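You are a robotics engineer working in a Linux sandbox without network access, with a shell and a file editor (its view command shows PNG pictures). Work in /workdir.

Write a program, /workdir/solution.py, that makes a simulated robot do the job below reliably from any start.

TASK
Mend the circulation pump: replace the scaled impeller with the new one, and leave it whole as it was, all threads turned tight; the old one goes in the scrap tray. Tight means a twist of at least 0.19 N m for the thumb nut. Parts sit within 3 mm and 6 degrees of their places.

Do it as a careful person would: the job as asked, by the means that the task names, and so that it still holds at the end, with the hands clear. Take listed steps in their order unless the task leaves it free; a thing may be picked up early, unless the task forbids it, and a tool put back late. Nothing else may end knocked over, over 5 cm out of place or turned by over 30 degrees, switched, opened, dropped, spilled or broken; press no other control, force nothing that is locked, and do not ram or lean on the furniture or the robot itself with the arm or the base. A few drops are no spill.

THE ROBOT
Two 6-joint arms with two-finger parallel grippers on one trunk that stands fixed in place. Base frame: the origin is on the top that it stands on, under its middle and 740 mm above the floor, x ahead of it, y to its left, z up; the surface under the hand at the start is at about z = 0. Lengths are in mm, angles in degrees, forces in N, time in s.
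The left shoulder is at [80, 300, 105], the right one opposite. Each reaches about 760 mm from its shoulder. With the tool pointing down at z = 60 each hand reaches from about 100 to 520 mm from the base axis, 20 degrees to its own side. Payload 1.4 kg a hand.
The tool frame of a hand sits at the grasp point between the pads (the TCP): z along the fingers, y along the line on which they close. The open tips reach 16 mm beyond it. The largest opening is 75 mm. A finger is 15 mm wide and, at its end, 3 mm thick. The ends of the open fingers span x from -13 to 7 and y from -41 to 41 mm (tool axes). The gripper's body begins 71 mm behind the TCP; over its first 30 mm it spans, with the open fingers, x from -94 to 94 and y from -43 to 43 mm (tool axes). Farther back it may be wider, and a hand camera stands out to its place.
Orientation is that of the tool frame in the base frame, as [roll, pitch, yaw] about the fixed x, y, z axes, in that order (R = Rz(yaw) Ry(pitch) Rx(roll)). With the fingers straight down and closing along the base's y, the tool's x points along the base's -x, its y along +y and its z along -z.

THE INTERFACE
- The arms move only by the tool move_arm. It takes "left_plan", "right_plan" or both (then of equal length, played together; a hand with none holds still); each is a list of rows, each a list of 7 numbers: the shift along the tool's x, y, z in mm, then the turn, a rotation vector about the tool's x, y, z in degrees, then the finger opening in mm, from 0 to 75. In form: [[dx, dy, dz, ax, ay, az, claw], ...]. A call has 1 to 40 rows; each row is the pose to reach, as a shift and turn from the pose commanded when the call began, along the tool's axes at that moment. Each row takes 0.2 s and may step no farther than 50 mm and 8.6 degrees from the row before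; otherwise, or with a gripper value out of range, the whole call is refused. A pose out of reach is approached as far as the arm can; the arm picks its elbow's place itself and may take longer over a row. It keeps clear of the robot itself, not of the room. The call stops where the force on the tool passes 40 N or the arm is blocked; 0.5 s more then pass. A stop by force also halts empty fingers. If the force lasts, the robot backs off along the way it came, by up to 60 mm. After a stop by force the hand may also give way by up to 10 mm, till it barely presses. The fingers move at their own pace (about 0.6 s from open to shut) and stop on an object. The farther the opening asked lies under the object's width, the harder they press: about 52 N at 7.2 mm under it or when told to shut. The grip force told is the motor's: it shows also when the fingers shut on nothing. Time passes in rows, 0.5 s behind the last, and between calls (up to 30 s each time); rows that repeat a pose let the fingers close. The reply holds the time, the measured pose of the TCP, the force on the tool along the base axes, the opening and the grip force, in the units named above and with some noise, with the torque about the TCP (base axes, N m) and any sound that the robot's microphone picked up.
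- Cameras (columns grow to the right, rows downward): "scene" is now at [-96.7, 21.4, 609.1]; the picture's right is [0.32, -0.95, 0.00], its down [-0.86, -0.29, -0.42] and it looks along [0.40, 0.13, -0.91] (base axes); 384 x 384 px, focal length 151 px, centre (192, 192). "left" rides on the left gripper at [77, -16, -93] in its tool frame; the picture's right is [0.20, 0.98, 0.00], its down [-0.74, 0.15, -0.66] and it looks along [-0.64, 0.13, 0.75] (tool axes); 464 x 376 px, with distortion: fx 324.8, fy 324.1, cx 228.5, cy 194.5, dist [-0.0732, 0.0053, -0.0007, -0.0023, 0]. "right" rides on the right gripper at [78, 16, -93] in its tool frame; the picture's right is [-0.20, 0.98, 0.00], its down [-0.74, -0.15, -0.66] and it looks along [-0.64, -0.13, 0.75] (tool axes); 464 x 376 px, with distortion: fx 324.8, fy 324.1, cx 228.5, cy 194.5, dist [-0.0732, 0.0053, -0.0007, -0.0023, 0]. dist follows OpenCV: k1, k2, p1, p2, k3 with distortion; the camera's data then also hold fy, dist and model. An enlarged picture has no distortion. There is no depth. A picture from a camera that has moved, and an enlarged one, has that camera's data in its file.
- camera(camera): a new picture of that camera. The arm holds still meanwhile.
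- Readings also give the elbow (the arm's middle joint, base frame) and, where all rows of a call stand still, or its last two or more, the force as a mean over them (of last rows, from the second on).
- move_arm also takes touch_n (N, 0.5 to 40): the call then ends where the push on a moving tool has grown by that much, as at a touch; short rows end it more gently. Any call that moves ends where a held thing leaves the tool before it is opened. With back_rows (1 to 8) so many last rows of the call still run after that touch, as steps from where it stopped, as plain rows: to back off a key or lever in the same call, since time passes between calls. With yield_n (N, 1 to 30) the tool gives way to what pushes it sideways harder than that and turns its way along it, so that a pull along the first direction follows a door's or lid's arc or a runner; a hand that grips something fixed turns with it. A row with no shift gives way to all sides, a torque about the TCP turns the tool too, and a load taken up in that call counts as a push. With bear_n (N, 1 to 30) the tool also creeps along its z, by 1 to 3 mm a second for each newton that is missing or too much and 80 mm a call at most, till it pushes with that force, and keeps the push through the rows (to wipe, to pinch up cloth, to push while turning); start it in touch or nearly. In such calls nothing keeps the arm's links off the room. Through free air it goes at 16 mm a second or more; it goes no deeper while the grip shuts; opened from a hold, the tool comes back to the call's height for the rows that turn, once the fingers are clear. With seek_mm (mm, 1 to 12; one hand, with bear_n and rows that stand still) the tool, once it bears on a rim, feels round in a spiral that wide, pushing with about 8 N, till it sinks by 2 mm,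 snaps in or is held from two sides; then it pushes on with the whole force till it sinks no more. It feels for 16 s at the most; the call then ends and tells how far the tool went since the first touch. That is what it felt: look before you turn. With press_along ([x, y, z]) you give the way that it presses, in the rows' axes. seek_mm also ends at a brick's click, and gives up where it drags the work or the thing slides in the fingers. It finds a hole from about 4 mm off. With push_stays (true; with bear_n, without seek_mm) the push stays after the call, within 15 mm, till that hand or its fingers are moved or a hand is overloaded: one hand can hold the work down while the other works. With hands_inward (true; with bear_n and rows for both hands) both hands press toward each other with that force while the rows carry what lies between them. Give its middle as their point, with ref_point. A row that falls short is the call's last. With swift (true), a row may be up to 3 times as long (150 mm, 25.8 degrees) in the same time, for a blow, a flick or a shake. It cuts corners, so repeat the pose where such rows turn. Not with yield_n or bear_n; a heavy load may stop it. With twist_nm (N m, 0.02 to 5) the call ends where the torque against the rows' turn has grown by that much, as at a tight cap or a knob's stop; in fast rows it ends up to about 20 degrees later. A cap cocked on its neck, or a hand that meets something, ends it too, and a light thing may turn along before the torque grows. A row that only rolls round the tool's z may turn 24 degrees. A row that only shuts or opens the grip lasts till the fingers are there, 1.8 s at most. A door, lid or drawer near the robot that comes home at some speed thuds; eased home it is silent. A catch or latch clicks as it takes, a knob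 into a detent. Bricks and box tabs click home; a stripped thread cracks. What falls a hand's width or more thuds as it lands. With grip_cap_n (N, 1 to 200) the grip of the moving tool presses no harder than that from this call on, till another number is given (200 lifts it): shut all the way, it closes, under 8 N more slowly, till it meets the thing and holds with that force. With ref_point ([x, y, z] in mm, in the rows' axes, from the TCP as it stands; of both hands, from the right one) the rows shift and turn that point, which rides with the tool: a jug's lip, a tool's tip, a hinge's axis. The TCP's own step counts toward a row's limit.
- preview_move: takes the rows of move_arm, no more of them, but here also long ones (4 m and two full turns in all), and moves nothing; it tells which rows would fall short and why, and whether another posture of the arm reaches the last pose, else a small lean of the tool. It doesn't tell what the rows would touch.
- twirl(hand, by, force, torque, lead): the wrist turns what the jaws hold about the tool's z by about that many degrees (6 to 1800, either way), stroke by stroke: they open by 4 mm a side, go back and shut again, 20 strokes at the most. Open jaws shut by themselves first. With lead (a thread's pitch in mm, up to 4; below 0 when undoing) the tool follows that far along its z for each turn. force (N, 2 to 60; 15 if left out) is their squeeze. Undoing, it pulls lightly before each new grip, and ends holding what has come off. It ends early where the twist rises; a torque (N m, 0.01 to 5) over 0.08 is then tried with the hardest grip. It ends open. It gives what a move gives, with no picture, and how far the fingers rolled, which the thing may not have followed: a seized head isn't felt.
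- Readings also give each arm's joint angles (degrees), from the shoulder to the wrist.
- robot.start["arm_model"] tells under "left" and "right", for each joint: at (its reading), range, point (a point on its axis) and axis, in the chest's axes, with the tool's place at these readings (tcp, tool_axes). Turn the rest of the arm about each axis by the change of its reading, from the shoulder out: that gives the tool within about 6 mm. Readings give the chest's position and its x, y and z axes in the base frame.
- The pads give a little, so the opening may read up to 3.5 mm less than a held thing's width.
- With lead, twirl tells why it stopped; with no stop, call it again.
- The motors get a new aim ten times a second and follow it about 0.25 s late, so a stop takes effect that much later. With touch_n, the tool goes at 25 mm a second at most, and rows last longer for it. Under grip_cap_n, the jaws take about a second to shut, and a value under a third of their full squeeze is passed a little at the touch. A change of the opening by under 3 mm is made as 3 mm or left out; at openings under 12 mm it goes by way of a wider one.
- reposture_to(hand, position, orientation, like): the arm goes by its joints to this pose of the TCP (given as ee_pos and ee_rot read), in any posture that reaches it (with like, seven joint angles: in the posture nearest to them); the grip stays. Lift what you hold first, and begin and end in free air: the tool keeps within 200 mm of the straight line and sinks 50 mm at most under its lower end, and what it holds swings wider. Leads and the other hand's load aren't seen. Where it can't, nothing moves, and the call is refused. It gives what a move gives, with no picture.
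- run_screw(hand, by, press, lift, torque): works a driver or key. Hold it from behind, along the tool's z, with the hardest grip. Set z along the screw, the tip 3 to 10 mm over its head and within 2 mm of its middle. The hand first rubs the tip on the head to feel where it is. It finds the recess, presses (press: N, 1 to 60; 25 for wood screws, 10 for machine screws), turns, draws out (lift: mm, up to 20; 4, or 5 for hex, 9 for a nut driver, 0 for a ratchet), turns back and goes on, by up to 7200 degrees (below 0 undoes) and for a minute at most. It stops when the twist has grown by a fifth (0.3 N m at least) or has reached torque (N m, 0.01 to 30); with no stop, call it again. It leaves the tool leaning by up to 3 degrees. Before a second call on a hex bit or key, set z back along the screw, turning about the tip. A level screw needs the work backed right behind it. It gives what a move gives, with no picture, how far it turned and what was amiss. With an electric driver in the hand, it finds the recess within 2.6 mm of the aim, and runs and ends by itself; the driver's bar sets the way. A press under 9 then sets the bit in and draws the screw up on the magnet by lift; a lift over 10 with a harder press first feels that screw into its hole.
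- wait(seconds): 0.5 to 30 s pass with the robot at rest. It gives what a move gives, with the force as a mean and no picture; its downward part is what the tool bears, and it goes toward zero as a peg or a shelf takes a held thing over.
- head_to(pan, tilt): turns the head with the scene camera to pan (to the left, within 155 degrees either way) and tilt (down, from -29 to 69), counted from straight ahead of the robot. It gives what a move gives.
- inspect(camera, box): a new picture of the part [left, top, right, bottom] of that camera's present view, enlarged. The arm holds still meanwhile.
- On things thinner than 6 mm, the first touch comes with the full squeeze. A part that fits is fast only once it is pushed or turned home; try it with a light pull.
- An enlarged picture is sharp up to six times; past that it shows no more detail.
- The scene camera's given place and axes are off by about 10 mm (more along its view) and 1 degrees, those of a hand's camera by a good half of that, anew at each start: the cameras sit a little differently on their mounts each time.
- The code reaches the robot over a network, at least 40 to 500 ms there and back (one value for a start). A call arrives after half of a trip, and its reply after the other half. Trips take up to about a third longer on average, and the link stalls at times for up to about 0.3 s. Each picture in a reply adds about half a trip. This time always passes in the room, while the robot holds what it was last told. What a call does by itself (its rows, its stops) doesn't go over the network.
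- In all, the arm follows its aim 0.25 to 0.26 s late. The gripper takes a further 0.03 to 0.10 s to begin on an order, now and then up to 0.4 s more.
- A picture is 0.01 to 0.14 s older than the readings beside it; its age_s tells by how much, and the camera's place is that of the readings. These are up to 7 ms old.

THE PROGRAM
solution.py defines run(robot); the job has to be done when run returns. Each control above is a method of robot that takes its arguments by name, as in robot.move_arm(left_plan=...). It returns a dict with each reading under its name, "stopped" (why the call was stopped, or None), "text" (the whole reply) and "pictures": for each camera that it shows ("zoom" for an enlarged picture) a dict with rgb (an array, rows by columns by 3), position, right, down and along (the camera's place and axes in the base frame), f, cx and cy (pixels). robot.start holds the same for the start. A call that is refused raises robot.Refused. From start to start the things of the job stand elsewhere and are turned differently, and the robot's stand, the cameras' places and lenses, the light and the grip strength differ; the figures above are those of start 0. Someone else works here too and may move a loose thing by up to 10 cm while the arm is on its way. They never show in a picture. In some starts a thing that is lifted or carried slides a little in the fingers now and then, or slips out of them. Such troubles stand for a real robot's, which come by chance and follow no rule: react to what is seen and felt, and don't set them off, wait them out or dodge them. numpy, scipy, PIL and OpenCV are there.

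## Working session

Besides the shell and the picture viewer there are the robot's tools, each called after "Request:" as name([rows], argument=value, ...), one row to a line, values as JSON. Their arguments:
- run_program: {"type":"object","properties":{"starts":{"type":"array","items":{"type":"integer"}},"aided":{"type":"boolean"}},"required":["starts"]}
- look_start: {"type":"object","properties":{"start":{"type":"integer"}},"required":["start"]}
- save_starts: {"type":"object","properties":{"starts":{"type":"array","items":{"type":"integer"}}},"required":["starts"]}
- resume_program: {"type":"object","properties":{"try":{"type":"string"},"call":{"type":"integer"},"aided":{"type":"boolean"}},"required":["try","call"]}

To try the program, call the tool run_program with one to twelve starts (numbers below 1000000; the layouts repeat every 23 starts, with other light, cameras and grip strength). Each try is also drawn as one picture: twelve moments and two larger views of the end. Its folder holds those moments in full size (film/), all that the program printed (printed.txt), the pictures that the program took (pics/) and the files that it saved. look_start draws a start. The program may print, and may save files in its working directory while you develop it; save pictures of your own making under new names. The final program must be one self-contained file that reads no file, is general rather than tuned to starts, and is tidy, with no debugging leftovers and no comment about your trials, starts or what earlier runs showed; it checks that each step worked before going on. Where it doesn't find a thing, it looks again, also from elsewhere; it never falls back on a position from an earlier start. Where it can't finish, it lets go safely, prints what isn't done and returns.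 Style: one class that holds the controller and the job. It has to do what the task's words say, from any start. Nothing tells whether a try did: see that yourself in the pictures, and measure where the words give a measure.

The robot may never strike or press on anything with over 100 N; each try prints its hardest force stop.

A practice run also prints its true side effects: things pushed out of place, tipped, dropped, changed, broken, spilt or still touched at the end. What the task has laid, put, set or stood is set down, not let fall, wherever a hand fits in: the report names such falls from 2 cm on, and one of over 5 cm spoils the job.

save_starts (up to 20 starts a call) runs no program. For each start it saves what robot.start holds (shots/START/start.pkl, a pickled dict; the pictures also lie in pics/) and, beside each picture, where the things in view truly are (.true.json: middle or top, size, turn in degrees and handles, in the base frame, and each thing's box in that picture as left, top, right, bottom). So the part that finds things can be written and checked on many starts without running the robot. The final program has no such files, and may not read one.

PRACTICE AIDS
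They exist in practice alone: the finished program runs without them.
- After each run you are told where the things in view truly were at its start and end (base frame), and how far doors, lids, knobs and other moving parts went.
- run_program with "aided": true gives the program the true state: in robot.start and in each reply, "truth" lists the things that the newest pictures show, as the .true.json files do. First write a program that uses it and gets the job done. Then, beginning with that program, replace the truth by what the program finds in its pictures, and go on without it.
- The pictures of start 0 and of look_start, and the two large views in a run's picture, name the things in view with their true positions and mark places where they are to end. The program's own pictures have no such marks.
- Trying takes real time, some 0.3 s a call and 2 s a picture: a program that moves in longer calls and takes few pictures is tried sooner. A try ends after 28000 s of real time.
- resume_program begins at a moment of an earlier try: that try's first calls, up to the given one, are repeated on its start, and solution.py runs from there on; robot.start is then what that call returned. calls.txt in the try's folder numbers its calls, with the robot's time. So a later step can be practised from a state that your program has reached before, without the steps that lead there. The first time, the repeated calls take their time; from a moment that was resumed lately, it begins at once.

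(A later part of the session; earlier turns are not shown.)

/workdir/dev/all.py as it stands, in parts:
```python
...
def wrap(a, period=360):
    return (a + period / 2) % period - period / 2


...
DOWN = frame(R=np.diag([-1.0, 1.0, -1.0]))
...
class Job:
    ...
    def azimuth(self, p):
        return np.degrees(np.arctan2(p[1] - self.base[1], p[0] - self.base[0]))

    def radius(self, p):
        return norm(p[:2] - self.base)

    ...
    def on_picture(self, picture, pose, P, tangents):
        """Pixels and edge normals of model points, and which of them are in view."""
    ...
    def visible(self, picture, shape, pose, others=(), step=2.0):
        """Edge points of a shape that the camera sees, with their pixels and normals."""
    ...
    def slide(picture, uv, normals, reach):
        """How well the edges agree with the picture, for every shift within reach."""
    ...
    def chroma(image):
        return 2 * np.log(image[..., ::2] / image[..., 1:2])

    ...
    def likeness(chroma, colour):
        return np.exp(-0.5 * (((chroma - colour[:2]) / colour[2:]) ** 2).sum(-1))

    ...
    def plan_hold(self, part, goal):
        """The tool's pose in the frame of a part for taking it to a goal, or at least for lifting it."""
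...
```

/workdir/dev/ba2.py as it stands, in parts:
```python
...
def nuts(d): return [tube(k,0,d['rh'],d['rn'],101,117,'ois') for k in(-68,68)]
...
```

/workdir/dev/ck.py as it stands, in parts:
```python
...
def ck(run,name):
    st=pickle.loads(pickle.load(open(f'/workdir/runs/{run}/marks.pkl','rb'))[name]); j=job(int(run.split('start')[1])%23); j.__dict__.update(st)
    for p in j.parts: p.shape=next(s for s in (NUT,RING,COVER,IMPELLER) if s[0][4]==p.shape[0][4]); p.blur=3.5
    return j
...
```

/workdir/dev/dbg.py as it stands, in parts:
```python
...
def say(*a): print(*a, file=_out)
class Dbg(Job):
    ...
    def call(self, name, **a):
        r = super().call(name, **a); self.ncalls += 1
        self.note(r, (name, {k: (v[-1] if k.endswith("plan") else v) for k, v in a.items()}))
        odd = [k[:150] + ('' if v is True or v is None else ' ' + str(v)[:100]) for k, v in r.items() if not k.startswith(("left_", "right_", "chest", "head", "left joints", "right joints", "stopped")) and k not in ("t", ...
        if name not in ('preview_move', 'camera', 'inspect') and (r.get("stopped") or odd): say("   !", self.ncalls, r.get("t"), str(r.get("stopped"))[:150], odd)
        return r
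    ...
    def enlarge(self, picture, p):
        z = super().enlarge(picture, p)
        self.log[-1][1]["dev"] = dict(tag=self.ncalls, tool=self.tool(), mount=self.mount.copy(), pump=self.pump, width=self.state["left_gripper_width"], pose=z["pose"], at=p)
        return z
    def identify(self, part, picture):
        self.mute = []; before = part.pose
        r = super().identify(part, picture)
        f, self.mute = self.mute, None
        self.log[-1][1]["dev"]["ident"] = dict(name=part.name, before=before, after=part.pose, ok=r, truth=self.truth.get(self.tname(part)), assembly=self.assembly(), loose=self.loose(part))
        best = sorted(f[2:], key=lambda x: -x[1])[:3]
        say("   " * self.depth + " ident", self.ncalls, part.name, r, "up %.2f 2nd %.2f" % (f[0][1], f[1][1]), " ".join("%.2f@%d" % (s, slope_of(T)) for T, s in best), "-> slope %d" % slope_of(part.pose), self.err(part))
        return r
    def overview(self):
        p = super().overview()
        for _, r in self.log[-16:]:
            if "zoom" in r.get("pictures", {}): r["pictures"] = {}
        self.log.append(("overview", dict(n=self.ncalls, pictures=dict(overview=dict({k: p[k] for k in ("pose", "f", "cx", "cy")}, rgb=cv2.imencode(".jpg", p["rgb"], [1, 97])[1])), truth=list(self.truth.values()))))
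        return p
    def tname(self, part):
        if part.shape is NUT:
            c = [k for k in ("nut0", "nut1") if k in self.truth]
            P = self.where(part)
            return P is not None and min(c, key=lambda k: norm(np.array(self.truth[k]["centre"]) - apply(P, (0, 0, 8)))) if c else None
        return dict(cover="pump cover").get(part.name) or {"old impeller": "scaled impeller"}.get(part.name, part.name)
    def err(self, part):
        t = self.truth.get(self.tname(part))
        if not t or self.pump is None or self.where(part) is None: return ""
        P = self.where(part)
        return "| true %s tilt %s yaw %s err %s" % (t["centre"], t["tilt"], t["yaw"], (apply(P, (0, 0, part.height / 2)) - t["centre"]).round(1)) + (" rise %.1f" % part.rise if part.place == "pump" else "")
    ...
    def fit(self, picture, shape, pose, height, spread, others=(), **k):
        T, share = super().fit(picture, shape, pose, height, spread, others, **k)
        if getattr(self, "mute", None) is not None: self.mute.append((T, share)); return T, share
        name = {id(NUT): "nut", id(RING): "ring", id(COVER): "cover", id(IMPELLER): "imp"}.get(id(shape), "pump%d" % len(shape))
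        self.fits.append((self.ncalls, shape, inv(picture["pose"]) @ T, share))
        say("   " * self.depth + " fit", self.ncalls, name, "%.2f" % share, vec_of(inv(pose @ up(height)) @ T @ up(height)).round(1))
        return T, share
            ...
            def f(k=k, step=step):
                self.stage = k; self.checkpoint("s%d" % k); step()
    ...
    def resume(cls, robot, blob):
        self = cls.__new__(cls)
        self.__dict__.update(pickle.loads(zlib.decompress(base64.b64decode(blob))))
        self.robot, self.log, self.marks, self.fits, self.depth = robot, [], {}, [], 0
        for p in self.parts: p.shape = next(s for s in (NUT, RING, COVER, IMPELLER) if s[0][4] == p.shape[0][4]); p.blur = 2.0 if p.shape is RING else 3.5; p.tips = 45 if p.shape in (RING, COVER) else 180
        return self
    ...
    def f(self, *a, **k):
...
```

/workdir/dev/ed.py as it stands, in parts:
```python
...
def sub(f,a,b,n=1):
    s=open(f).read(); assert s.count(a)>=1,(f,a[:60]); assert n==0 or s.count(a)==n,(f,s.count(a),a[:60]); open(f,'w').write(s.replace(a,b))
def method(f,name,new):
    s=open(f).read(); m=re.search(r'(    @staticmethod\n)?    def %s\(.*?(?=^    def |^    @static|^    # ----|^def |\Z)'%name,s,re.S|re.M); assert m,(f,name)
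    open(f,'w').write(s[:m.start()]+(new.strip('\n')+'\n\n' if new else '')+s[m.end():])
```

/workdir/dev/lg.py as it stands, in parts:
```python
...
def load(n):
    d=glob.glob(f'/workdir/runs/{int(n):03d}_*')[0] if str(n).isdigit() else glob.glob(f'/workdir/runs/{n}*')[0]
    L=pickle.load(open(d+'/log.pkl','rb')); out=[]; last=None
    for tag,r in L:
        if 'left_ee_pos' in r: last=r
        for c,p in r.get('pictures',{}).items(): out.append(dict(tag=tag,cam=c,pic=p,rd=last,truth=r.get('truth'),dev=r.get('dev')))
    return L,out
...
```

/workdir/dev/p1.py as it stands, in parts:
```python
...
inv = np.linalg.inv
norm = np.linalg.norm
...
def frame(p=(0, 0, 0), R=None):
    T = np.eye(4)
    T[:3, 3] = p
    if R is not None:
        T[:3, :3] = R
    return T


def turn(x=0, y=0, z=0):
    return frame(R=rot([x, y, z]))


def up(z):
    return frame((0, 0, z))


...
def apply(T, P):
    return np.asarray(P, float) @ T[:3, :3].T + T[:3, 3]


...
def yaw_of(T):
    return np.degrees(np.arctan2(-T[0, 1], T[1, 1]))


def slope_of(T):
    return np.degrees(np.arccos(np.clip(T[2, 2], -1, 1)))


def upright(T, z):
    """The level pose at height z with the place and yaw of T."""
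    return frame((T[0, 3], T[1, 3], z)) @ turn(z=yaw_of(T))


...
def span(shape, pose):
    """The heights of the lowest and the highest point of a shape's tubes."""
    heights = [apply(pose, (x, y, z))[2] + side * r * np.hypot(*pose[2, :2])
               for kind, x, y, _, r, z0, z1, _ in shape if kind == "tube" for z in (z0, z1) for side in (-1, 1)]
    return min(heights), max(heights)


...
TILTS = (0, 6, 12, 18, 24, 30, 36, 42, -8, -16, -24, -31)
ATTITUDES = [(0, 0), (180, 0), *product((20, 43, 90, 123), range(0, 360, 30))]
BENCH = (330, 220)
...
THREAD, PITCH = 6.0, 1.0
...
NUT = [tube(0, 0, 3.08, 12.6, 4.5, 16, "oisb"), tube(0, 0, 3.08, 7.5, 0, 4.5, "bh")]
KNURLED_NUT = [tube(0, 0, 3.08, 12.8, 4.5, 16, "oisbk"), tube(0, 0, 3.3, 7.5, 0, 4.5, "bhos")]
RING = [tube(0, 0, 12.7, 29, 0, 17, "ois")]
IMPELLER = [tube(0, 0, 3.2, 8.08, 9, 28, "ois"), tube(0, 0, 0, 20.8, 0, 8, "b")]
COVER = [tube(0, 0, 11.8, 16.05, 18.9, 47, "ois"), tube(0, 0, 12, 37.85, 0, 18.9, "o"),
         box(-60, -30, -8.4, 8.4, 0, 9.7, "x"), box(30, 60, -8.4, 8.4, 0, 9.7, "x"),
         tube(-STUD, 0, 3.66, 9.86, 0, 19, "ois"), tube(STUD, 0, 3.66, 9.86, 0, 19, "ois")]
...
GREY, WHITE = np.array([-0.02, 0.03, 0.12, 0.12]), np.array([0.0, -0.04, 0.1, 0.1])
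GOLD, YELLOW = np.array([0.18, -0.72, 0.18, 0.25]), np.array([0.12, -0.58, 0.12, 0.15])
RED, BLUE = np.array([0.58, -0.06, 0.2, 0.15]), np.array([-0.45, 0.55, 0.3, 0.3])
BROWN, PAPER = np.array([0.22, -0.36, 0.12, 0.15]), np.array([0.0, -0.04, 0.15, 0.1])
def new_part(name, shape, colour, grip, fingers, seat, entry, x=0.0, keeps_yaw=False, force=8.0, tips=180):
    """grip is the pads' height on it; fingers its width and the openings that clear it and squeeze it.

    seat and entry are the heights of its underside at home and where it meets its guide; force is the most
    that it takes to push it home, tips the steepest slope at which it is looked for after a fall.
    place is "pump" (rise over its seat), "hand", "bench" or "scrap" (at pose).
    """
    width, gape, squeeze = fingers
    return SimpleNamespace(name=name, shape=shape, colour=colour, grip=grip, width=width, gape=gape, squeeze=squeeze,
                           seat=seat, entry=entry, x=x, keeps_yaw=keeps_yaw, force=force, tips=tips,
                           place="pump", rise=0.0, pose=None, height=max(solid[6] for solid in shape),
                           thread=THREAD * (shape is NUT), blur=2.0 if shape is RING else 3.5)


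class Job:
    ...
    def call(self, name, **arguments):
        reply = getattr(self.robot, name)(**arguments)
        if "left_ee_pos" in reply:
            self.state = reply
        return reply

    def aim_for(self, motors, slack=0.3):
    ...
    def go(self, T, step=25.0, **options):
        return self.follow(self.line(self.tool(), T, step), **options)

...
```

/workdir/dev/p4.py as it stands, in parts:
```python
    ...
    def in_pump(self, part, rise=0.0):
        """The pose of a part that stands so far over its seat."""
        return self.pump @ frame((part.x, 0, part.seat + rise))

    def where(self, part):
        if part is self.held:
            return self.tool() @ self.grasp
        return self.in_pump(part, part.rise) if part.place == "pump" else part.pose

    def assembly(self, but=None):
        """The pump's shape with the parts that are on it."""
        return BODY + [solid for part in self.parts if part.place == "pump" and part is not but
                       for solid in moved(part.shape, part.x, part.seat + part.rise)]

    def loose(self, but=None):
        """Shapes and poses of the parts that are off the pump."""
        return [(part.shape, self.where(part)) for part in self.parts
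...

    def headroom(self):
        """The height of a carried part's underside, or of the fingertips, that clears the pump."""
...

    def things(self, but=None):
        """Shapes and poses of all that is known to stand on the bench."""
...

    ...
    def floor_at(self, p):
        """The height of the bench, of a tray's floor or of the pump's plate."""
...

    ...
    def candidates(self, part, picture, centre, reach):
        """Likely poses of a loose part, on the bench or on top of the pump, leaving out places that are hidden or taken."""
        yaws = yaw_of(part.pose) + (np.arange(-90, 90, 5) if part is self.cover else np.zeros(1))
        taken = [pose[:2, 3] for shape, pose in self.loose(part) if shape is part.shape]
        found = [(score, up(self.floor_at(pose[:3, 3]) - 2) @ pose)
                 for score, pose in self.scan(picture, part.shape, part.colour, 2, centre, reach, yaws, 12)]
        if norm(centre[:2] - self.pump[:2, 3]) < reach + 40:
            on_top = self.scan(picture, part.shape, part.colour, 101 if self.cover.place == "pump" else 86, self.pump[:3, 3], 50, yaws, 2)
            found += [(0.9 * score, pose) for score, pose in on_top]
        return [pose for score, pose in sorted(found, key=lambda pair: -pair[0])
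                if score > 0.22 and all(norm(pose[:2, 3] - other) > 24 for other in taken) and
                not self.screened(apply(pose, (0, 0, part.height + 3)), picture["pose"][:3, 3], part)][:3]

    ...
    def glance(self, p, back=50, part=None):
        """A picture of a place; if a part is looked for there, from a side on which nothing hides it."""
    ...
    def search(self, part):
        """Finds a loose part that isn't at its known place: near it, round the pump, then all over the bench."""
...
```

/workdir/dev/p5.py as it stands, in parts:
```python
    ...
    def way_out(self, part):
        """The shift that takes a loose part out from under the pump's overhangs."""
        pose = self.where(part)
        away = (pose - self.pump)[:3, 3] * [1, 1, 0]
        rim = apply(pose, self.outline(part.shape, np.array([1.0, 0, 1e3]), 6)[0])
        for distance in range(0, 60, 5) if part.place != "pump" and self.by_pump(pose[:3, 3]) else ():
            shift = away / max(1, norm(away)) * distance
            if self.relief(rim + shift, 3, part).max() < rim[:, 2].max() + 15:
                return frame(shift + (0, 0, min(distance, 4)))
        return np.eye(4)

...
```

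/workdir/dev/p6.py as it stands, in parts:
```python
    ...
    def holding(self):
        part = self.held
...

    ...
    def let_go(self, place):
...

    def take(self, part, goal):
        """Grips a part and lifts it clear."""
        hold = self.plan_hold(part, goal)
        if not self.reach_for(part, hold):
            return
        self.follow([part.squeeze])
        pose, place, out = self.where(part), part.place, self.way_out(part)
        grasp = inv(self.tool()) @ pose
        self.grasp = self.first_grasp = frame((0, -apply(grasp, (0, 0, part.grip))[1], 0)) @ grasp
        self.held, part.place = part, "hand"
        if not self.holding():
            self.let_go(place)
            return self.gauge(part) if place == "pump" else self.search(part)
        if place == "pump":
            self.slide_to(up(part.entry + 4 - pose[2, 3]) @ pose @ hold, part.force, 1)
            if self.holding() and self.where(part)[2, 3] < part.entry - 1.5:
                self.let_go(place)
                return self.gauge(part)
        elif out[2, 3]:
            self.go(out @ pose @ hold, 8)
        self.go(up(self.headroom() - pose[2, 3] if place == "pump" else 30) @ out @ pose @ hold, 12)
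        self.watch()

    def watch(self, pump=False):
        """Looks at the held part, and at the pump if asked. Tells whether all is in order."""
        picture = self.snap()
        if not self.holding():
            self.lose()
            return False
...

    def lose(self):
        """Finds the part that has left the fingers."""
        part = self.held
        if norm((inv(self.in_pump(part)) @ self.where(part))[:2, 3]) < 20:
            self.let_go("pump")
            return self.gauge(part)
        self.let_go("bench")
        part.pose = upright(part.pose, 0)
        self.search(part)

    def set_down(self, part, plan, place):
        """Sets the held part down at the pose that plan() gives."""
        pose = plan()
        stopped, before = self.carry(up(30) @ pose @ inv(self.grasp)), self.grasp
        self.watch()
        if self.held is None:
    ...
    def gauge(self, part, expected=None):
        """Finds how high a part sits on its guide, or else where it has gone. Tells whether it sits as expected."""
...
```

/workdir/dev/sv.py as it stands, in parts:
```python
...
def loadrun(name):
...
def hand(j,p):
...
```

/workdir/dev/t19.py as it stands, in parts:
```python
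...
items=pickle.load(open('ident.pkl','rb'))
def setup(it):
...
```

```bash
cd /workdir/dev; cat ck.py; for k in 62 70 81 91; do tail -n 12 /workdir/runs/023_start$k/dbg.txt | cut -c1-200; cat /workdir/runs/023_start$k/printed.txt | tail -2 | cut -c1-200; echo; done
```

```text
from sv import *
def ck(run,name):
    st=pickle.loads(pickle.load(open(f'/workdir/runs/{run}/marks.pkl','rb'))[name]); j=job(int(run.split('start')[1])%23); j.__dict__.update(st)
    for p in j.parts: p.shape=next(s for s in (NUT,RING,COVER,IMPELLER) if s[0][4]==p.shape[0][4]); p.blur=3.5
    return j
def desc(j,T): return 'r%3.0f az%.0f s%4.0f t%2.0f'%(j.radius(apply(T,PAD)),j.azimuth(apply(T,PAD)),wrap(yaw_of(T)-j.azimuth(apply(T,PAD))),slope_of(T@DOWN))
       ident 272 thumb nut False up 0.23 2nd 0.22 0.60@81 0.41@18 0.40@92 -> slope 0 | true [82.0, 617.0, 17.0] tilt 90 yaw -4.0 err [-12.5 -31.   -5. ]
       ident 273 thumb nut False up 0.42 2nd 0.43 0.60@88 0.59@24 0.56@90 -> slope 0 | true [82.0, 617.0, 17.0] tilt 90 yaw -4.0 err [ 1.5  5.  -5. ]
       ident 274 thumb nut False up 0.41 2nd 0.35 0.60@43 0.58@22 0.58@19 -> slope 0 | true [82.0, 617.0, 17.0] tilt 90 yaw -4.0 err [-8.5 15.  -5. ]
      < glance 50 thumb nut/bench  r301 az87 z159.9 s-0 t3 w75.0 F[0.6, -2.0, -1.3] | true [82.0, 617.0, 17.0] tilt 90 yaw -4.0 err [-4.5 37.  -5. ]
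       fit 276 pump25 0.00 [ 0.  0.  0. -0. -0.  0.]
       scan [(0.34, [77.0, 630.0], -114), (0.29, [81.0, 620.0], -114), (0.25, [83.0, 638.0], -114), (0.24, [65.0, 656.0], -114)]
       ident 277 thumb nut True up 0.45 2nd 0.35 0.64@88 0.63@41 0.58@18 -> slope 88 | true [82.0, 617.0, 17.0] tilt 90 yaw -4.0 err [-0.9 11.1 -3.9]
   < search   r301 az87 z159.9 s-0 t3 w75.0 F[0.6, -2.0, -1.3] | true [82.0, 617.0, 17.0] tilt 90 yaw -4.0 err [-0.9 11.1 -3.9]
< lose   r301 az87 z159.9 s-0 t3 w75.0 F[0.6, -2.0, -1.3] | true [82.0, 617.0, 17.0] tilt 90 yaw -4.0 err [-0.9 11.1 -3.9]
LANDED | true [82.0, 617.0, 17.0] tilt 90 yaw -4.0 err [-0.9 11.1 -3.9] rel [-240.  -95.   14.] slope 89
== checkpoint r2 277 486.4
> take thumb nut/astray bench call 277 t 486.4
Stopped: the thumb nut is out of the hand's reach. Not done: drops.

       scan [(0.4, [309.0, 68.0], -12), (0.28, [319.0, 64.0], -12), (0.24, [303.0, 74.0], -12), (0.18, [295.0, 78.0], -12)]
       scan [(0.11, [401.0, 160.0], -12), (0.11, [391.0, 166.0], -12)]
      < glance 50 thumb nut/bench  r287 az-43 z160.7 s-0 t6 w74.9 F[-1.9, 1.1, -0.7] | true [308.0, 65.0, 14.0] tilt 180 yaw 135.0 err [0.6 2.7 0. ]
       fit 304 pump25 0.78 [-0.5 -0.2  0.4 -0.4 -0.1  0. ]
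       scan [(0.52, [311.0, 66.0], -12), (0.28, [319.0, 60.0], -12), (0.25, [305.0, 72.0], -12), (0.15, [319.0, 70.0], -12)]
       scan [(0.13, [402.0, 162.0], -12), (0.1, [392.0, 166.0], -12)]
       ident 305 thumb nut True up 0.67 2nd 0.64 0.64@20 0.62@18 0.61@51 -> slope 0 | true [308.0, 65.0, 14.0] tilt 180 yaw 135.0 err [ 1.8  2.2 -2.5]
   < search   r287 az-43 z160.7 s-0 t6 w74.9 F[-1.9, 1.1, -0.7] | true [308.0, 65.0, 14.0] tilt 180 yaw 135.0 err [ 1.8  2.2 -2.5]
< lose   r287 az-43 z160.7 s-0 t6 w74.9 F[-1.9, 1.1, -0.7] | true [308.0, 65.0, 14.0] tilt 180 yaw 135.0 err [ 1.8  2.2 -2.5]
LANDED | true [308.0, 65.0, 14.0] tilt 180 yaw 135.0 err [ 1.8  2.2 -2.5] rel [ 78. -34.  11.] slope 1
== checkpoint r3 305 405.1
> take thumb nut/astray bench call 305 t 405.1
Stopped: the thumb nut is out of the hand's reach. Not done: drops.

       ident 152 thumb nut False up 0.43 2nd 0.44 0.58@19 0.53@87 0.51@23 -> slope 0 | true [106.0, 94.0, 13.0] tilt 90 yaw 100.0 err [ 6.9 -9.2 -5. ]
      < glance 50 thumb nut/bench  r190 az-77 z158.9 s-0 t3 w75.0 F[1.1, 0.9, -0.1] | true [106.0, 94.0, 13.0] tilt 90 yaw 100.0 err [  4.9 -13.2  -5. ]
       fit 154 pump25 0.99 [ 0.4  0.3 -0.3 -0.3 -0.8  0.1]
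       scan [(0.35, [111.0, 93.0], -112), (0.25, [103.0, 95.0], -112), (0.23, [105.0, 87.0], -112), (0.21, [113.0, 85.0], -112)]
       ident 155 thumb nut False up 0.46 2nd 0.50 0.56@85 0.56@124 0.54@44 -> slope 0 | true [106.0, 94.0, 13.0] tilt 90 yaw 100.0 err [ 4.9 -1.2 -5. ]
       ident 156 thumb nut False up 0.36 2nd 0.41 0.56@92 0.54@42 0.54@44 -> slope 0 | true [106.0, 94.0, 13.0] tilt 90 yaw 100.0 err [-3.1  0.8 -5. ]
       ident 157 thumb nut True up 0.47 2nd 0.49 0.67@22 0.57@16 0.55@22 -> slope 22 | true [106.0, 94.0, 13.0] tilt 90 yaw 100.0 err [ 2.   0.4 -9.5]
   < search   r190 az-77 z158.9 s-0 t3 w75.0 F[1.1, 0.9, -0.1] | true [106.0, 94.0, 13.0] tilt 90 yaw 100.0 err [ 2.   0.4 -9.5]
< lose   r190 az-77 z158.9 s-0 t3 w75.0 F[1.1, 0.9, -0.1] | true [106.0, 94.0, 13.0] tilt 90 yaw 100.0 err [ 2.   0.4 -9.5]
LANDED | true [106.0, 94.0, 13.0] tilt 90 yaw 100.0 err [ 2.   0.4 -9.5] rel [  73. -223.   -0.] slope 22
== checkpoint r0 157 239.3
> take thumb nut/astray bench call 157 t 239.3
Stopped: the thumb nut is out of the hand's reach. Not done: drops.

       scan [(0.09, [382.0, 295.0], -161), (0.07, [398.0, 285.0], -161)]
      < glance 50 thumb nut/bench  r356 az17 z162.4 s-0 t6 w75.0 F[1.5, 0.8, 1.1] | true [453.0, 417.0, 8.0] tilt 180 yaw 145.0 err [-3.2 -1.2 -0. ]
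       fit 158 pump25 1.00 [ 0.3 -2.1 -0.3 -0.1  0.  -0.4]
       scan [(0.41, [452.0, 416.0], -161), (0.3, [462.0, 420.0], -161), (0.28, [454.0, 424.0], -161), (0.21, [468.0, 456.0], -161)]
       ident 159 thumb nut True up 0.63 2nd 0.67 0.69@9 0.68@9 0.67@7 -> slope 0 | true [453.0, 417.0, 8.0] tilt 180 yaw 145.0 err [ 2.7 -0.5 -3.6]
   < search   r356 az17 z162.4 s-0 t6 w75.0 F[1.5, 0.8, 1.1] | true [453.0, 417.0, 8.0] tilt 180 yaw 145.0 err [ 2.7 -0.5 -3.6]
< lose   r356 az17 z162.4 s-0 t6 w75.0 F[1.5, 0.8, 1.1] | true [453.0, 417.0, 8.0] tilt 180 yaw 145.0 err [ 2.7 -0.5 -3.6]
LANDED | true [453.0, 417.0, 8.0] tilt 180 yaw 145.0 err [ 2.7 -0.5 -3.6] rel [ -57. -181.    4.] slope 0
== checkpoint r0 159 283.2
RECOVERED | true [453.0, 417.0, 8.0] tilt 180 yaw 145.0 err [ 2.7 -0.5 -3.6] slope 0
== checkpoint d1 159 283.2
> take thumb nut/bench pump call 159 t 283.2
Stopped: the thumb nut is out of the hand's reach. Not done: drops.
```

```bash
cd /workdir/dev; python - <<'EOF'
from ed import *
sub('p1.py','''*product((20, 43, 90, 123), range(0, 360, 30))]''','''*product((20, 43, 90, 123), range(0, 360, 20))]''')
sub('p1.py','''np.array([0.18, -0.72, 0.18, 0.25])''','''np.array([0.27, -0.73, 0.16, 0.25])''')
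sub('p1.py','''thread=THREAD * (shape is NUT), blur''','''looks=[shape] + [KNURLED_NUT] * (shape is NUT),
                           thread=THREAD * (shape is NUT), blur''')
method('p4.py','tint','''
    def colours(self, picture, shape, pose):
        """The colours just inside the outline of a shape at a pose."""
        P = self.visible(picture, shape, inv(picture["pose"]) @ pose)[0] * [0.8, 0.8, 1]
        uv, _, seen = self.on_picture(picture, inv(picture["pose"]) @ pose, P, P)
        u, v = uv[seen].round().astype(int).T
        return self.chroma(picture["image"][v, u])

    def tint(self, picture, part, pose):
        """How well the colour at a pose suits a part."""
        colours = self.colours(picture, part.shape, pose)
        return self.likeness(colours, part.colour).sum() / max(1, len(colours))

    def agreement(self, picture, shape, pose, others):
        """How well the picture's edges run along those of a shape at a pose."""
        camera = inv(picture["pose"])
        _, uv, normals = self.visible(picture, shape, camera @ pose, [(other, camera @ T) for other, T in others], 1.0)
        return self.slide(picture, uv, normals, 0)[0, 0]
''')
sub('p4.py','''        taken = [pose[:2, 3] for shape, pose in self.loose(part) if shape is part.shape]
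''','''        taken = [pose[:3, 3] for shape, pose in self.things(part) if shape is part.shape]
''')
sub('p4.py','''all(norm(pose[:2, 3] - other) > 24 for other in taken)''','''all(norm(pose[:3, 3] - other) > 22 for other in taken)''')
method('p4.py','identify','''
    def identify(self, part, picture):
        """Updates the pose of a part that lies near its known place, upright or not. A nut has to shimmer."""
        middle, yaw, floor = apply(part.pose, (0, 0, part.height / 2)), yaw_of(part.pose), part.pose[2, 3]
        picture, others = self.enlarge(picture, middle), self.loose(part) + [(self.assembly(), self.pump)]
        ray = middle - picture["pose"][:3, 3]
        fits = []
        for (slope, heading), shape in product([way for way in ATTITUDES if way[0] <= part.tips], part.looks):
            pose = frame(middle) @ turn(z=heading) @ turn(y=slope) @ turn(z=yaw - heading) @ up(-part.height / 2)
            pose = frame(ray / ray[2] * (floor - span(part.shape, pose)[0])) @ pose
            sway = 2 if slope % 180 else 0.8
            T, _ = self.fit(picture, shape, pose, part.height / 2, (2, 2, 2, sway, sway, 3), others, reach=36,
                            depths=(-6, 0, 6) if slope == 0 else (0,), yaws=(-4, 0, 4) if part is self.cover else (0,), keep=1)
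            fits.append((np.mean([self.agreement(picture, look, T, others) for look in part.looks]) + 0.05 * (slope == 0), T))
        score, T = max(fits, key=lambda fit: fit[0])
        if score < (0.33 if part.shape is NUT else 0.55) or self.tint(picture, part, T) < 0.15:
            return False
        if part.shape is NUT and norm(self.colours(picture, KNURLED_NUT, T).std(0)) < 0.1:
            return False
        part.pose = T
        return True
''')
sub('p5.py','''        pose = self.where(part)
        lift = up(''','''        pose = self.where(part)
        pose = up(max(0, self.floor_at(pose[:3, 3]) - span(part.shape, pose)[0])) @ pose
        lift = up(''')
sub('p6.py','''        self.go(up(self.headroom() - pose[2, 3] if place == "pump" else 30) @ out @ pose @ hold, 12)
        self.watch()
''','''        self.go(up(self.headroom() - pose[2, 3] if place == "pump" else 30) @ out @ pose @ hold, 12)
        if place != "pump" and self.holding() and self.where(part)[2, 3] < pose[2, 3] + 12:
            self.blocked.append(pose @ hold)
            self.go(pose @ hold, 12)
            self.let_go(place)
            return self.search(part)
        self.watch()
''')
method('p6.py','lose','''
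    def lose(self):
        """Finds the part that has left the fingers. Near its guide it may have dropped onto that."""
        part = self.held
        distance = norm((inv(self.in_pump(part)) @ self.where(part))[:2, 3])
        if distance > 110:
            self.let_go("bench")
            part.pose = upright(part.pose, 0)
            return self.search(part)
        self.let_go("pump")
        if distance > 20:
            part.rise = 0.0
            self.glance(self.in_pump(part)[:3, 3], 10)
        self.gauge(part)
''')
s=open('dbg.py').read()
a=s.index('        best = sorted(f[2:]'); b=s.index('        return r\n    def overview')
s=s[:a]+'''        ag = self.ags[-len(f) * len(part.looks):]; sc = np.reshape(ag, (len(f), -1)).mean(1); self.ags = []
        sl = np.array([slope_of(T) for T, _ in f])
        say("   " * self.depth + " ident", self.ncalls, part.name, r, " ".join("%d:%.2f" % (sl[m][sc[m].argmax()], sc[m].max()) for m in (sl < 10, (sl >= 10) & (sl < 65), (sl >= 65) & (sl < 150), sl >= 150) if m.any()), "-> slope %d" % slope_of(part.pose), self.err(part))
'''+s[b:]
s=s.replace('''    def overview(self):''','''    def agreement(self, *a):
        r = super().agreement(*a); self.ags = getattr(self, "ags", []) + [r]
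        return r
    def overview(self):''')
s=s.replace('''p.tips = 45 if p.shape in (RING, COVER) else 180''','''p.tips = 45 if p.shape in (RING, COVER) else 180; p.looks = [p.shape] + [KNURLED_NUT] * (p.shape is NUT)''')
s=s.replace('''"right joints", "stopped"))''','''"right joints", "stopped", "stops so far"))''')
open('dbg.py','w').write(s)
s=open('ck.py').read().replace("p.blur=3.5","p.blur=3.5; p.looks=[p.shape]+[KNURLED_NUT]*(p.shape is NUT)")
open('ck.py','w').write(s)
EOF
grep -o "stops so far[^']*" /workdir/runs/023_start88/dbg.txt | head -2
cat > t22.py <<'EOF'
from t19 import *
for k in map(int,sys.argv[1].split(',')):
    it=items[k]; j,pic,part=setup(it); I=it['I']
    j.enlarge=lambda p,m:p; j.loose=lambda b=None:I['loose']; j.assembly=lambda b=None:I['assembly']
    part.pose=I['before']; part.place='bench'; ags=[]; fs=[]
    j.agreement=lambda *a:(ags.append(r:=Job.agreement(j,*a)),r)[1]
    j.fit=lambda *a,**k:(fs.append(r:=Job.fit(j,*a,**k)),r)[1]
    t=time.time(); ok=j.identify(part,pic); middle=apply(I['before'],(0,0,8))
    t_=min(it['tr'],key=lambda t:norm(np.array(t['centre'])-middle)) if it['tr'] else dict(tilt=180,centre=middle)
    sc=np.reshape(ags,(len(fs),-1)).mean(1); sl=np.array([slope_of(T) for T,_ in fs]); T=fs[(sc+.05*(sl<5)).argmax()][0]
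    print(k,'true',t_['tilt'],'d%.0f'%norm(np.array(t_['centre'])-middle),ok,round(slope_of(part.pose)),' '.join("%d:%.2f"%(sl[m][sc[m].argmax()],sc[m].max()) for m in (sl<10,(sl>=10)&(sl<65),(sl>=65)&(sl<150),sl>=150) if m.any()),'tint %.2f sd %.2f'%(j.tint(pic,part,T),norm(j.colours(pic,part.looks[-1],T).std(0))),(apply(part.pose,(0,0,part.height/2))-t_['centre']).round(),'%.1fs'%(time.time()-t),flush=True)
EOF
export OMP_NUM_THREADS=1; python t22.py 0,1,2,4,5,6,7,8,9,10,11,12,13,14,15,16,17,18,19,20 > a.txt & python t22.py 21,22,25,27,28,29,30,32,35,36,37,38,39,41,44,47,52,58,59 > b.txt; wait; cat a.txt b.txt
```

```text
stops so far 1, the hardest at 44 N
stops so far 1, the hardest at 44 N
0 true 0 d12 True 0 0:0.84 17:0.58 123:0.69 179:0.69 tint 0.81 sd 0.03 [0. 7. 2.] 1.3s
1 true 180 d9 True 180 0:0.39 45:0.36 120:0.32 179:0.47 tint 0.68 sd 0.13 [0. 9. 3.] 5.5s
2 true 0 d4 True 1 1:0.58 43:0.48 125:0.47 178:0.55 tint 0.79 sd 0.12 [ 3.  4. -1.] 5.4s
4 true 90 d34 False 0 0:0.19 19:0.36 88:0.28 179:0.21 tint 0.80 sd 0.03 [-13. -31.  -5.] 5.4s
5 true 90 d7 True 91 0:0.18 23:0.28 90:0.37 179:0.22 tint 0.46 sd 0.18 [1. 6. 3.] 5.2s
6 true 90 d18 False 0 0:0.18 43:0.25 90:0.30 179:0.22 tint 0.50 sd 0.18 [-9. 15. -5.] 5.3s
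7 true 90 d15 False 0 0:0.18 40:0.25 88:0.32 179:0.19 tint 0.55 sd 0.17 [-5. 13. -5.] 5.2s
8 true 0 d7 True 1 1:0.90 17:0.51 120:0.59 179:0.54 tint 0.88 sd 0.03 [ 3.  2. -2.] 1.2s
9 true 22 d8 True 28 0:0.44 28:0.64 123:0.40 179:0.28 tint 0.74 sd 0.17 [ 5. -1. -4.] 5.1s
10 true 90 d7 True 89 0:0.33 40:0.40 88:0.55 179:0.39 tint 0.45 sd 0.21 [1. 3. 2.] 5.1s
11 true 0 d3 True 1 1:0.52 11:0.52 119:0.40 179:0.27 tint 0.66 sd 0.15 [ 1.  2. -1.] 5.4s
12 true 180 d2 True 180 0:0.47 27:0.42 94:0.37 179:0.68 tint 0.57 sd 0.22 [ 2.  0. -0.] 5.4s
13 true 180 d3 True 180 0:0.41 29:0.40 118:0.42 179:0.64 tint 0.72 sd 0.20 [2. 2. 1.] 5.6s
14 true 0 d7 True 1 0:0.90 18:0.58 125:0.76 179:0.60 tint 0.78 sd 0.04 [ 1.  1. -0.] 1.3s
15 true 180 d0 True 180 0:0.45 26:0.45 124:0.31 179:0.66 tint 0.72 sd 0.18 [ 2. -2. -2.] 5.5s
16 true 0 d2 True 1 0:0.58 12:0.46 125:0.42 179:0.51 tint 0.69 sd 0.19 [ 1.  0. -0.] 5.3s
17 true 0 d10 True 0 0:0.54 24:0.43 123:0.31 179:0.27 tint 0.60 sd 0.19 [ 1. -5. -1.] 5.0s
18 true 0 d145 False 0 0:0.17 23:0.22 88:0.45 179:0.18 tint 0.72 sd 0.07 [ -52.   88. -103.] 5.1s
19 true 0 d149 False 0 0:0.18 23:0.21 88:0.44 179:0.17 tint 0.71 sd 0.07 [ -50.   96. -103.] 5.1s
20 true 0 d149 False 0 0:0.19 20:0.24 83:0.44 179:0.18 tint 0.74 sd 0.07 [ -52.   94. -103.] 5.1s
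21 true 0 d153 False 0 0:0.19 23:0.25 91:0.28 179:0.17 tint 0.79 sd 0.06 [ -50.  102. -103.] 5.6s
22 true 0 d149 False 0 0:0.19 19:0.22 87:0.45 179:0.20 tint 0.77 sd 0.06 [ -54.   94. -103.] 5.3s
25 true 0 d111 True 90 0:0.18 17:0.29 90:0.33 179:0.20 tint 0.68 sd 0.24 [ 32.   8. -97.] 5.1s
27 true 0 d7 True 1 0:0.88 12:0.57 122:0.62 179:0.58 tint 0.80 sd 0.03 [ 3.  3. -1.] 1.2s
28 true 90 d7 True 89 0:0.17 42:0.22 88:0.49 179:0.24 tint 0.72 sd 0.21 [ 3. -6. -0.] 5.3s
29 true 90 d7 True 92 0:0.19 43:0.22 92:0.48 179:0.23 tint 0.68 sd 0.22 [ 7. -4.  1.] 5.4s
30 true 90 d11 True 88 0:0.17 42:0.24 88:0.45 179:0.25 tint 0.74 sd 0.20 [ 3. -7. -2.] 5.4s
32 true 90 d13 True 89 0:0.19 43:0.25 89:0.43 179:0.23 tint 0.74 sd 0.17 [ 3. -8. -3.] 5.2s
35 true 90 d9 True 88 0:0.16 21:0.22 87:0.40 179:0.24 tint 0.69 sd 0.18 [ 3. -7. -1.] 5.1s
36 true 0 d8 True 1 0:0.88 11:0.62 122:0.60 179:0.32 tint 0.96 sd 0.03 [ 3.  2. -1.] 1.2s
37 true 0 d1 True 49 0:0.35 49:0.42 124:0.34 179:0.21 tint 0.66 sd 0.16 [ 9. -6. 13.] 5.2s
38 true 90 d11 True 90 0:0.26 46:0.33 90:0.48 179:0.30 tint 0.62 sd 0.16 [6. 2. 3.] 5.4s
39 true 90 d23 True 91 0:0.25 45:0.31 91:0.46 179:0.29 tint 0.62 sd 0.16 [10.  3. -1.] 5.6s
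41 true 90 d117 True 88 0:0.11 49:0.33 88:0.38 179:0.14 tint 0.67 sd 0.23 [-118.   59.   -0.] 5.6s
44 true 90 d9 True 90 0:0.26 42:0.31 89:0.47 179:0.31 tint 0.61 sd 0.15 [4. 1. 2.] 5.5s
47 true 90 d10 True 90 0:0.27 45:0.33 90:0.48 179:0.30 tint 0.60 sd 0.16 [4. 2. 2.] 5.1s
52 true 90 d8 True 90 0:0.26 39:0.33 89:0.49 179:0.31 tint 0.63 sd 0.15 [3. 1. 4.] 5.3s
58 true 0 d8 True 1 0:0.90 13:0.60 121:0.60 179:0.54 tint 0.74 sd 0.04 [ 6.  0. -1.] 1.2s
59 true 180 d2 True 179 0:0.40 26:0.40 119:0.38 178:0.49 tint 0.72 sd 0.11 [ 3. -0.  0.] 5.2s
```

```bash
cd /workdir/dev; python - <<'EOF'
from ed import *
sub('p4.py',"+ 0.05 * (slope == 0), T))","+ part.steady * (slope == 0), T))")
sub('p4.py',"T).std(0)) < 0.1:","T).std(0)) < 0.085:")
sub('p1.py','''looks=[shape] + [KNURLED_NUT] * (shape is NUT),''','''looks=[shape] + [KNURLED_NUT] * (shape is NUT), steady=0.15,''')
sub('p1.py','''    place is "pump"''','''    steady is the score by which an upright pose is favoured; it drops once the part has fallen.
    place is "pump"''')
sub('p6.py','''        part = self.held
        distance =''','''        part = self.held
        part.steady = 0.05
        distance =''')
sub('p4.py',"if score < (0.33 if part.shape is NUT else 0.55)","if score - part.steady * (slope_of(T) < 5) < (0.3 if part.shape is NUT else 0.5)")
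for f in('dbg.py','ck.py'):
    s=open(f).read(); s=s.replace("p.looks = [p.shape]","p.steady = getattr(p, 'steady', .05); p.looks = [p.shape]").replace("p.looks=[p.shape]","p.steady=.05; p.looks=[p.shape]"); open(f,'w').write(s)
EOF
cat > t17.py <<'EOF'
from sv import *
import time
for r in sys.argv[1:]:
  for d in sorted(glob.glob(f'/workdir/runs/{r}')):
    name=d.split('/')[-1]
    L,P=loadrun(name); byn={p['n']:p for p in P if p['cam']=='left' and p['dev']}
    class R: start=L[0][1]
    j=Job(R); done=set(); out={}; cnt={}
    for n,shape,C,share in pickle.load(open(d+'/fits.pkl','rb')):
        part={12.6:j.nuts[0],29:j.ring,8.08:j.new,16.05:j.cover}.get(shape[0][4])
        if part is None or n in done or share<.55 or n not in byn: continue
        p=byn[n]; pic=hand(j,p); T=pic['pose']@C
        if T[2,3]>18 or p['dev']['width']<part.width+5: continue
        cnt[part.name]=cnt.get(part.name,0)+1
        if cnt[part.name] not in ((1,3,5) if part.shape is NUT else (1,3)): continue
        done.add(n); j.pump=p['dev']['pump']
        for q in j.parts: q.place='hand'; q.pose=None
        j.loose=lambda but=None:[]; j.enlarge=lambda p,m:p
        if part.shape is IMPELLER: part.colour=max((WHITE,BROWN),key=lambda c:j.likeness(j.colours(pic,IMPELLER,T),c).mean())
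        part.pose=frame((3,-3,0))@upright(T,T[2,3]); fs=[]; ags=[]
        j.fit=lambda *a,**k:(fs.append(f:=Job.fit(j,*a,**k)),f)[1]
        j.agreement=lambda *a:(ags.append(r:=Job.agreement(j,*a)),r)[1]
        ok=j.identify(part,pic); sc=np.reshape(ags,(len(fs),-1)).mean(1); sl=np.array([slope_of(T) for T,_ in fs])
        k=np.argmax(sc*(sl>12))
        out.setdefault(part.name[-4:],[]).append('%s%d:%.2f/%.2f@%d t%.2f'%('' if ok and slope_of(part.pose)<8 else '**',norm(C[:3,3]),sc[sl<5].max(),sc[k],sl[k],j.tint(pic,part,T))+(' sd%.2f'%norm(j.colours(pic,KNURLED_NUT,T).std(0)) if part.shape is NUT else ''))
    print(name,' | '.join(k+' '+', '.join(v) for k,v in out.items()),flush=True)
EOF
export OMP_NUM_THREADS=1; python t17.py '022*' > a.txt 2>&1 & python t17.py '019*' > b.txt 2>&1; wait; cat a.txt b.txt
```

```text
022_start13 ller 286:0.90/0.74@179 t0.97, 264:0.58/0.53@179 t0.50 |  nut 159:0.56/0.54@179 t0.74 sd0.15, 160:0.56/0.53@179 t0.72 sd0.16, 162:0.56/0.48@178 t0.71 sd0.17 | over 184:0.67/0.28@16 t0.82, 155:0.68/0.23@20 t0.79 | ring 163:0.93/0.61@12 t0.79, 138:0.92/0.50@21 t0.79
022_start52 ller 272:0.88/0.68@123 t0.79, 252:0.59/0.63@117 t0.69 |  nut 144:0.58/0.55@179 t0.57 sd0.20, 143:0.58/0.56@179 t0.57 sd0.20, 143:0.57/0.50@179 t0.58 sd0.21 | over 168:0.67/0.19@20 t0.84, 141:0.70/0.21@17 t0.81 | ring 148:0.91/0.47@20 t0.79, 125:0.91/0.38@44 t0.79
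022_start53 ller 277:0.87/0.77@179 t0.94, 271:0.61/0.63@21 t0.57 |  nut 161:0.53/0.45@40 t0.74 sd0.14, 161:0.54/0.45@15 t0.70 sd0.15, 163:0.53/0.46@13 t0.73 sd0.13 | over 186:0.76/0.31@18 t0.84, 157:0.75/0.26@43 t0.84 | ring 163:0.94/0.63@15 t0.75, 140:0.91/0.46@14 t0.75
022_start55 ller 285:0.84/0.78@124 t0.69, 291:0.54/0.47@117 t0.66 |  nut 164:0.55/0.52@39 t0.58 sd0.17, 170:0.55/0.52@39 t0.59 sd0.18 | over 191:0.81/0.37@18 t0.64, 163:0.77/0.28@20 t0.63 | ring 167:0.95/0.67@15 t0.72, 144:0.93/0.51@23 t0.71
022_start57 ller 293:0.88/0.71@13 t0.93, 274:0.55/0.54@121 t0.78 |  nut 165:0.41/0.37@17 t0.77 sd0.09, 169:0.42/0.39@15 t0.77 sd0.09, 166:0.53/0.48@179 t0.76 sd0.11 | over 189:0.74/0.33@18 t0.90, 159:0.66/0.26@20 t0.87 | ring 272:0.92/0.87@12 t0.64, 145:0.88/0.46@22 t0.71
022_start59 ller 285:0.87/0.72@179 t0.79, 264:0.61/0.54@19 t0.34 |  nut 157:0.53/0.54@178 t0.81 sd0.13, 160:0.55/0.46@12 t0.74 sd0.16, 134:0.51/0.47@179 t0.69 sd0.18 | over 185:0.69/0.29@18 t0.64, 153:0.67/0.24@18 t0.62 | ring 163:0.91/0.57@19 t0.79, 138:0.91/0.43@20 t0.79
022_start60 ller 301:0.85/0.70@91 t0.47, 257:0.60/0.63@120 t0.54 |  nut 152:0.56/0.55@179 t0.53 sd0.23, 156:0.56/0.54@179 t0.56 sd0.23, 159:0.51/0.52@130 t0.45 sd0.21 | over 177:0.67/0.26@17 t0.75, 154:0.74/0.22@21 t0.74 | ring 159:0.94/0.66@15 t0.71, 135:0.91/0.48@13 t0.70
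022_start62 
022_start64 ller 300:0.85/0.73@123 t0.93, 279:0.71/0.64@20 t0.77 |  nut 169:0.52/0.46@38 t0.63 sd0.19, 171:0.44/0.42@41 t0.62 sd0.18, 174:0.56/0.48@12 t0.61 sd0.16 | over 192:0.66/0.28@20 t0.86, 168:0.63/0.27@18 t0.84 | ring 176:0.90/0.66@14 t0.79, 172:0.89/0.58@40 t0.77
022_start65 ller 287:0.87/0.72@179 t0.32, 269:0.60/0.57@19 t0.66 |  nut 163:0.56/0.48@13 t0.53 sd0.20, 162:0.45/0.43@40 t0.48 sd0.18, 164:0.56/0.47@12 t0.49 sd0.20 | over 188:0.74/0.34@20 t0.61, 159:0.72/0.25@20 t0.49 | ring 163:0.90/0.64@16 t0.67, 165:0.90/0.67@20 t0.66
022_start66 ller 278:0.85/0.67@179 t0.87, 257:0.56/0.60@179 t0.68 |  nut 141:0.52/0.36@20 t0.39 sd0.28, 145:0.51/0.39@21 t0.31 sd0.30, 149:0.57/0.53@178 t0.61 sd0.15 | over 171:0.68/0.24@17 t0.85, 144:0.71/0.22@19 t0.79 | ring 152:0.92/0.53@15 t0.79, 130:0.92/0.39@43 t0.80
022_start68 ller 279:0.86/0.65@17 t0.80, 258:0.67/0.54@179 t0.56 |  nut 159:0.56/0.49@40 t0.63 sd0.17, 162:0.55/0.51@39 t0.66 sd0.15, 280:0.52/0.51@179 t0.75 sd0.11 | over 181:0.69/0.27@19 t0.90, 157:0.71/0.28@19 t0.85 | ring 162:0.88/0.60@13 t0.61, 138:0.89/0.48@14 t0.69
019_start1 ller 283:0.88/0.69@179 t0.93, 255:0.65/0.51@21 t0.45 |  nut 155:0.47/0.46@13 t0.76 sd0.14, 160:0.45/0.45@178 t0.75 sd0.14, 165:0.43/0.46@12 t0.79 sd0.12 | over 182:0.65/0.29@18 t0.80, 155:0.69/0.23@19 t0.78 | ring 158:0.92/0.56@17 t0.78, 138:0.91/0.43@17 t0.77
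019_start10 ller 289:0.84/0.73@179 t0.96, 266:0.54/0.62@18 t0.51 |  nut 161:0.56/0.51@13 t0.78 sd0.12, 168:0.55/0.52@13 t0.79 sd0.11, 172:0.60/0.54@13 t0.81 sd0.11 | over 187:0.71/0.27@20 t0.89, 162:0.69/0.24@18 t0.88 | ring 164:0.92/0.63@12 t0.76, 144:0.91/0.50@14 t0.77
019_start11 ller 288:0.89/0.75@118 t0.96, 272:0.57/0.60@21 t0.59 |  nut 165:0.53/0.50@179 t0.68 sd0.15, 171:0.50/0.48@127 t0.72 sd0.13, 164:0.56/0.53@179 t0.59 sd0.18 | over 188:0.72/0.30@17 t0.91, 162:0.70/0.28@18 t0.90 | ring 165:0.93/0.61@12 t0.81, 145:0.92/0.45@17 t0.81
019_start12 ller 284:0.86/0.68@122 t0.86, 268:0.55/0.51@20 t0.83 |  nut 169:0.51/0.50@128 t0.61 sd0.13, 170:0.51/0.48@179 t0.63 sd0.12, 171:0.43/0.42@12 t0.72 sd0.11 | over 191:0.68/0.29@16 t0.85, 164:0.70/0.23@19 t0.83 | ring 166:0.91/0.67@17 t0.78, 147:0.91/0.54@25 t0.78
019_start16 ller 290:0.86/0.74@179 t0.82, 274:0.62/0.60@14 t0.78 |  nut 165:0.47/0.38@13 t0.62 sd0.17, 168:0.48/0.43@14 t0.66 sd0.14, 167:0.48/0.46@13 t0.63 sd0.13 | over 184:0.71/0.26@18 t0.73, 163:0.69/0.25@18 t0.68 | ring 167:0.89/0.61@20 t0.72, 145:0.86/0.45@22 t0.71
019_start2 ller 283:0.83/0.66@123 t0.67, 255:0.71/0.63@119 t0.65 |  nut 158:0.53/0.50@120 t0.54 sd0.20, 162:0.52/0.49@12 t0.56 sd0.20, 163:0.46/0.42@126 t0.55 sd0.18 | over 179:0.63/0.26@18 t0.69, 155:0.55/0.24@17 t0.67 | ring 157:0.88/0.56@18 t0.84, 137:0.83/0.58@20 t0.87
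019_start22 ller 274:0.89/0.66@121 t0.80, 253:0.63/0.52@13 t0.66 |  nut 157:0.50/0.47@179 t0.59 sd0.19, 158:0.51/0.52@178 t0.59 sd0.14, 159:0.57/0.50@13 t0.66 sd0.13 | over 176:0.72/0.29@18 t0.87, 154:0.70/0.26@21 t0.83 | ring 156:0.89/0.60@15 t0.73, 135:0.90/0.52@22 t0.75
019_start3 ller 288:0.86/0.70@123 t0.94, 265:0.57/0.54@123 t0.44 |  nut 163:0.51/0.45@179 t0.80 sd0.10, 169:0.54/0.50@179 t0.82 sd0.09, **287:0.30/0.51@40 t0.51 sd0.23 | over 184:0.71/0.31@21 t0.87, 162:0.76/0.33@20 t0.86 | ring 163:0.90/0.63@14 t0.76, 141:0.90/0.53@13 t0.78
019_start4 ller 299:0.86/0.77@119 t0.88, 278:0.64/0.66@20 t0.61 |  nut 171:0.59/0.53@12 t0.78 sd0.11, 176:0.58/0.54@12 t0.80 sd0.11, 181:0.57/0.50@13 t0.77 sd0.11 | over 195:0.75/0.38@16 t0.83, 168:0.69/0.32@17 t0.83 | ring 170:0.93/0.67@13 t0.78, 150:0.92/0.52@19 t0.78
019_start5 ller 291:0.86/0.69@123 t0.97, 271:0.56/0.60@17 t0.36 |  nut 165:0.54/0.51@179 t0.77 sd0.15, 168:0.57/0.50@179 t0.82 sd0.13, 173:0.53/0.47@12 t0.84 sd0.11 | over 184:0.73/0.29@16 t0.84, 161:0.72/0.24@19 t0.82 | ring 170:0.89/0.62@17 t0.71, 144:0.87/0.46@47 t0.78
019_start6 ller 267:0.90/0.70@122 t0.97, 248:0.62/0.52@17 t0.81 |  nut 141:0.52/0.45@12 t0.72 sd0.12, 142:0.53/0.49@179 t0.73 sd0.11, 146:0.44/0.39@39 t0.66 sd0.15 | over 162:0.66/0.23@19 t0.90, 140:0.59/0.25@19 t0.88 | ring 142:0.89/0.46@16 t0.78, 122:0.89/0.38@43 t0.78
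019_start8 ller 292:0.88/0.74@119 t0.90, 272:0.59/0.62@18 t0.70 |  nut 163:0.48/0.44@14 t0.70 sd0.12, 174:0.52/0.46@12 t0.72 sd0.11, 222:0.44/0.49@178 t0.75 sd0.12 | over 190:0.73/0.30@18 t0.89, 163:0.72/0.25@18 t0.88 | ring 164:0.89/0.62@16 t0.71, 144:0.89/0.52@14 t0.75
```

```bash
cd /workdir/dev; python - <<'EOF'
from ed import *
sub('p4.py',"(0.3 if part.shape is NUT else 0.5)","(0.3 if part.shape is NUT else 0.47)")
sub('p4.py',"if part.shape is NUT and norm(self.colours(picture, KNURLED_NUT, T).std(0)) < 0.085:","if part.shape is NUT and slope_of(T) > 5 and norm(self.colours(picture, KNURLED_NUT, T).std(0)) < 0.09:")
sub('p4.py',"A nut has to shimmer.","A tipped nut has to shimmer.")
EOF
grep -n "lose\|search\|heard" /workdir/runs/019_start3/dbg.txt | cut -c1-220 | head
cat > t23.py <<'EOF'
from ck import *
def truthpose(c,tilt,heading): return frame(c)@turn(z=heading)@turn(y=tilt)@up(-8)
for run,name,c in (('023_start62','r2',(82,617,16.6)),('023_start70','r3',(308,65,14)),('023_start81','r0',(106,94,12.6)),('023_start91','r0',(453,417,8))):
    j=ck(run,name); j.spares_body=lambda T:True
    nut=next(n for n in j.nuts if n.place!='pump'); nut.place='astray'; j.blocked=[]
    for tilt in {'023_start62':(90,),'023_start70':(0,180),'023_start81':(90,),'023_start91':(0,180)}[run]:
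        out=[]
        for heading in range(0,360,30) if tilt==90 else (0,):
            nut.pose=up(-3)@truthpose(c,tilt,heading)
            try: h=j.plan_hold(nut,'bench'); T=nut.pose@h; out.append('s%.0f/t%.0f'%(wrap(yaw_of(T)-j.azimuth(T[:3,3])),slope_of(T@DOWN)))
            except RuntimeError as e: out.append('X')
        print(run,tilt,'r%.0f'%j.radius(np.array(c)),out,flush=True)
EOF
OMP_NUM_THREADS=1 python t23.py
```

```text
366:   ! 548 679.2 None ['heard thud']
376:      > search thumb nut/bench call 550 t 680.6
422:      < search   r465 az-48 z162.8 s0 t21 w75.0 F[-2.8, 3.5, -3.9] | true [196.0, 274.0, 8.0] tilt 0 yaw 76.0 err [ 206.2 -374.8    3. ]
023_start62 90 r318 ['s95/t25', 's-55/t25', 'X', 'X', 'X', 'X', 's93/t31', 's123/t31', 's-27/t25', 'X', 'X', 'X']
023_start70 0 r342 ['s15/t36']
023_start70 180 r342 ['X']
023_start81 90 r211 ['s76/t31', 's106/t31', 's136/t31', 's-13/t42', 's18/t42', 's-131/t31', 's-101/t31', 's-71/t31', 's-42/t31', 's-12/t25', 's17/t25', 's46/t25']
023_start91 0 r410 ['s15/t0']
023_start91 180 r410 ['s0/t25']
```

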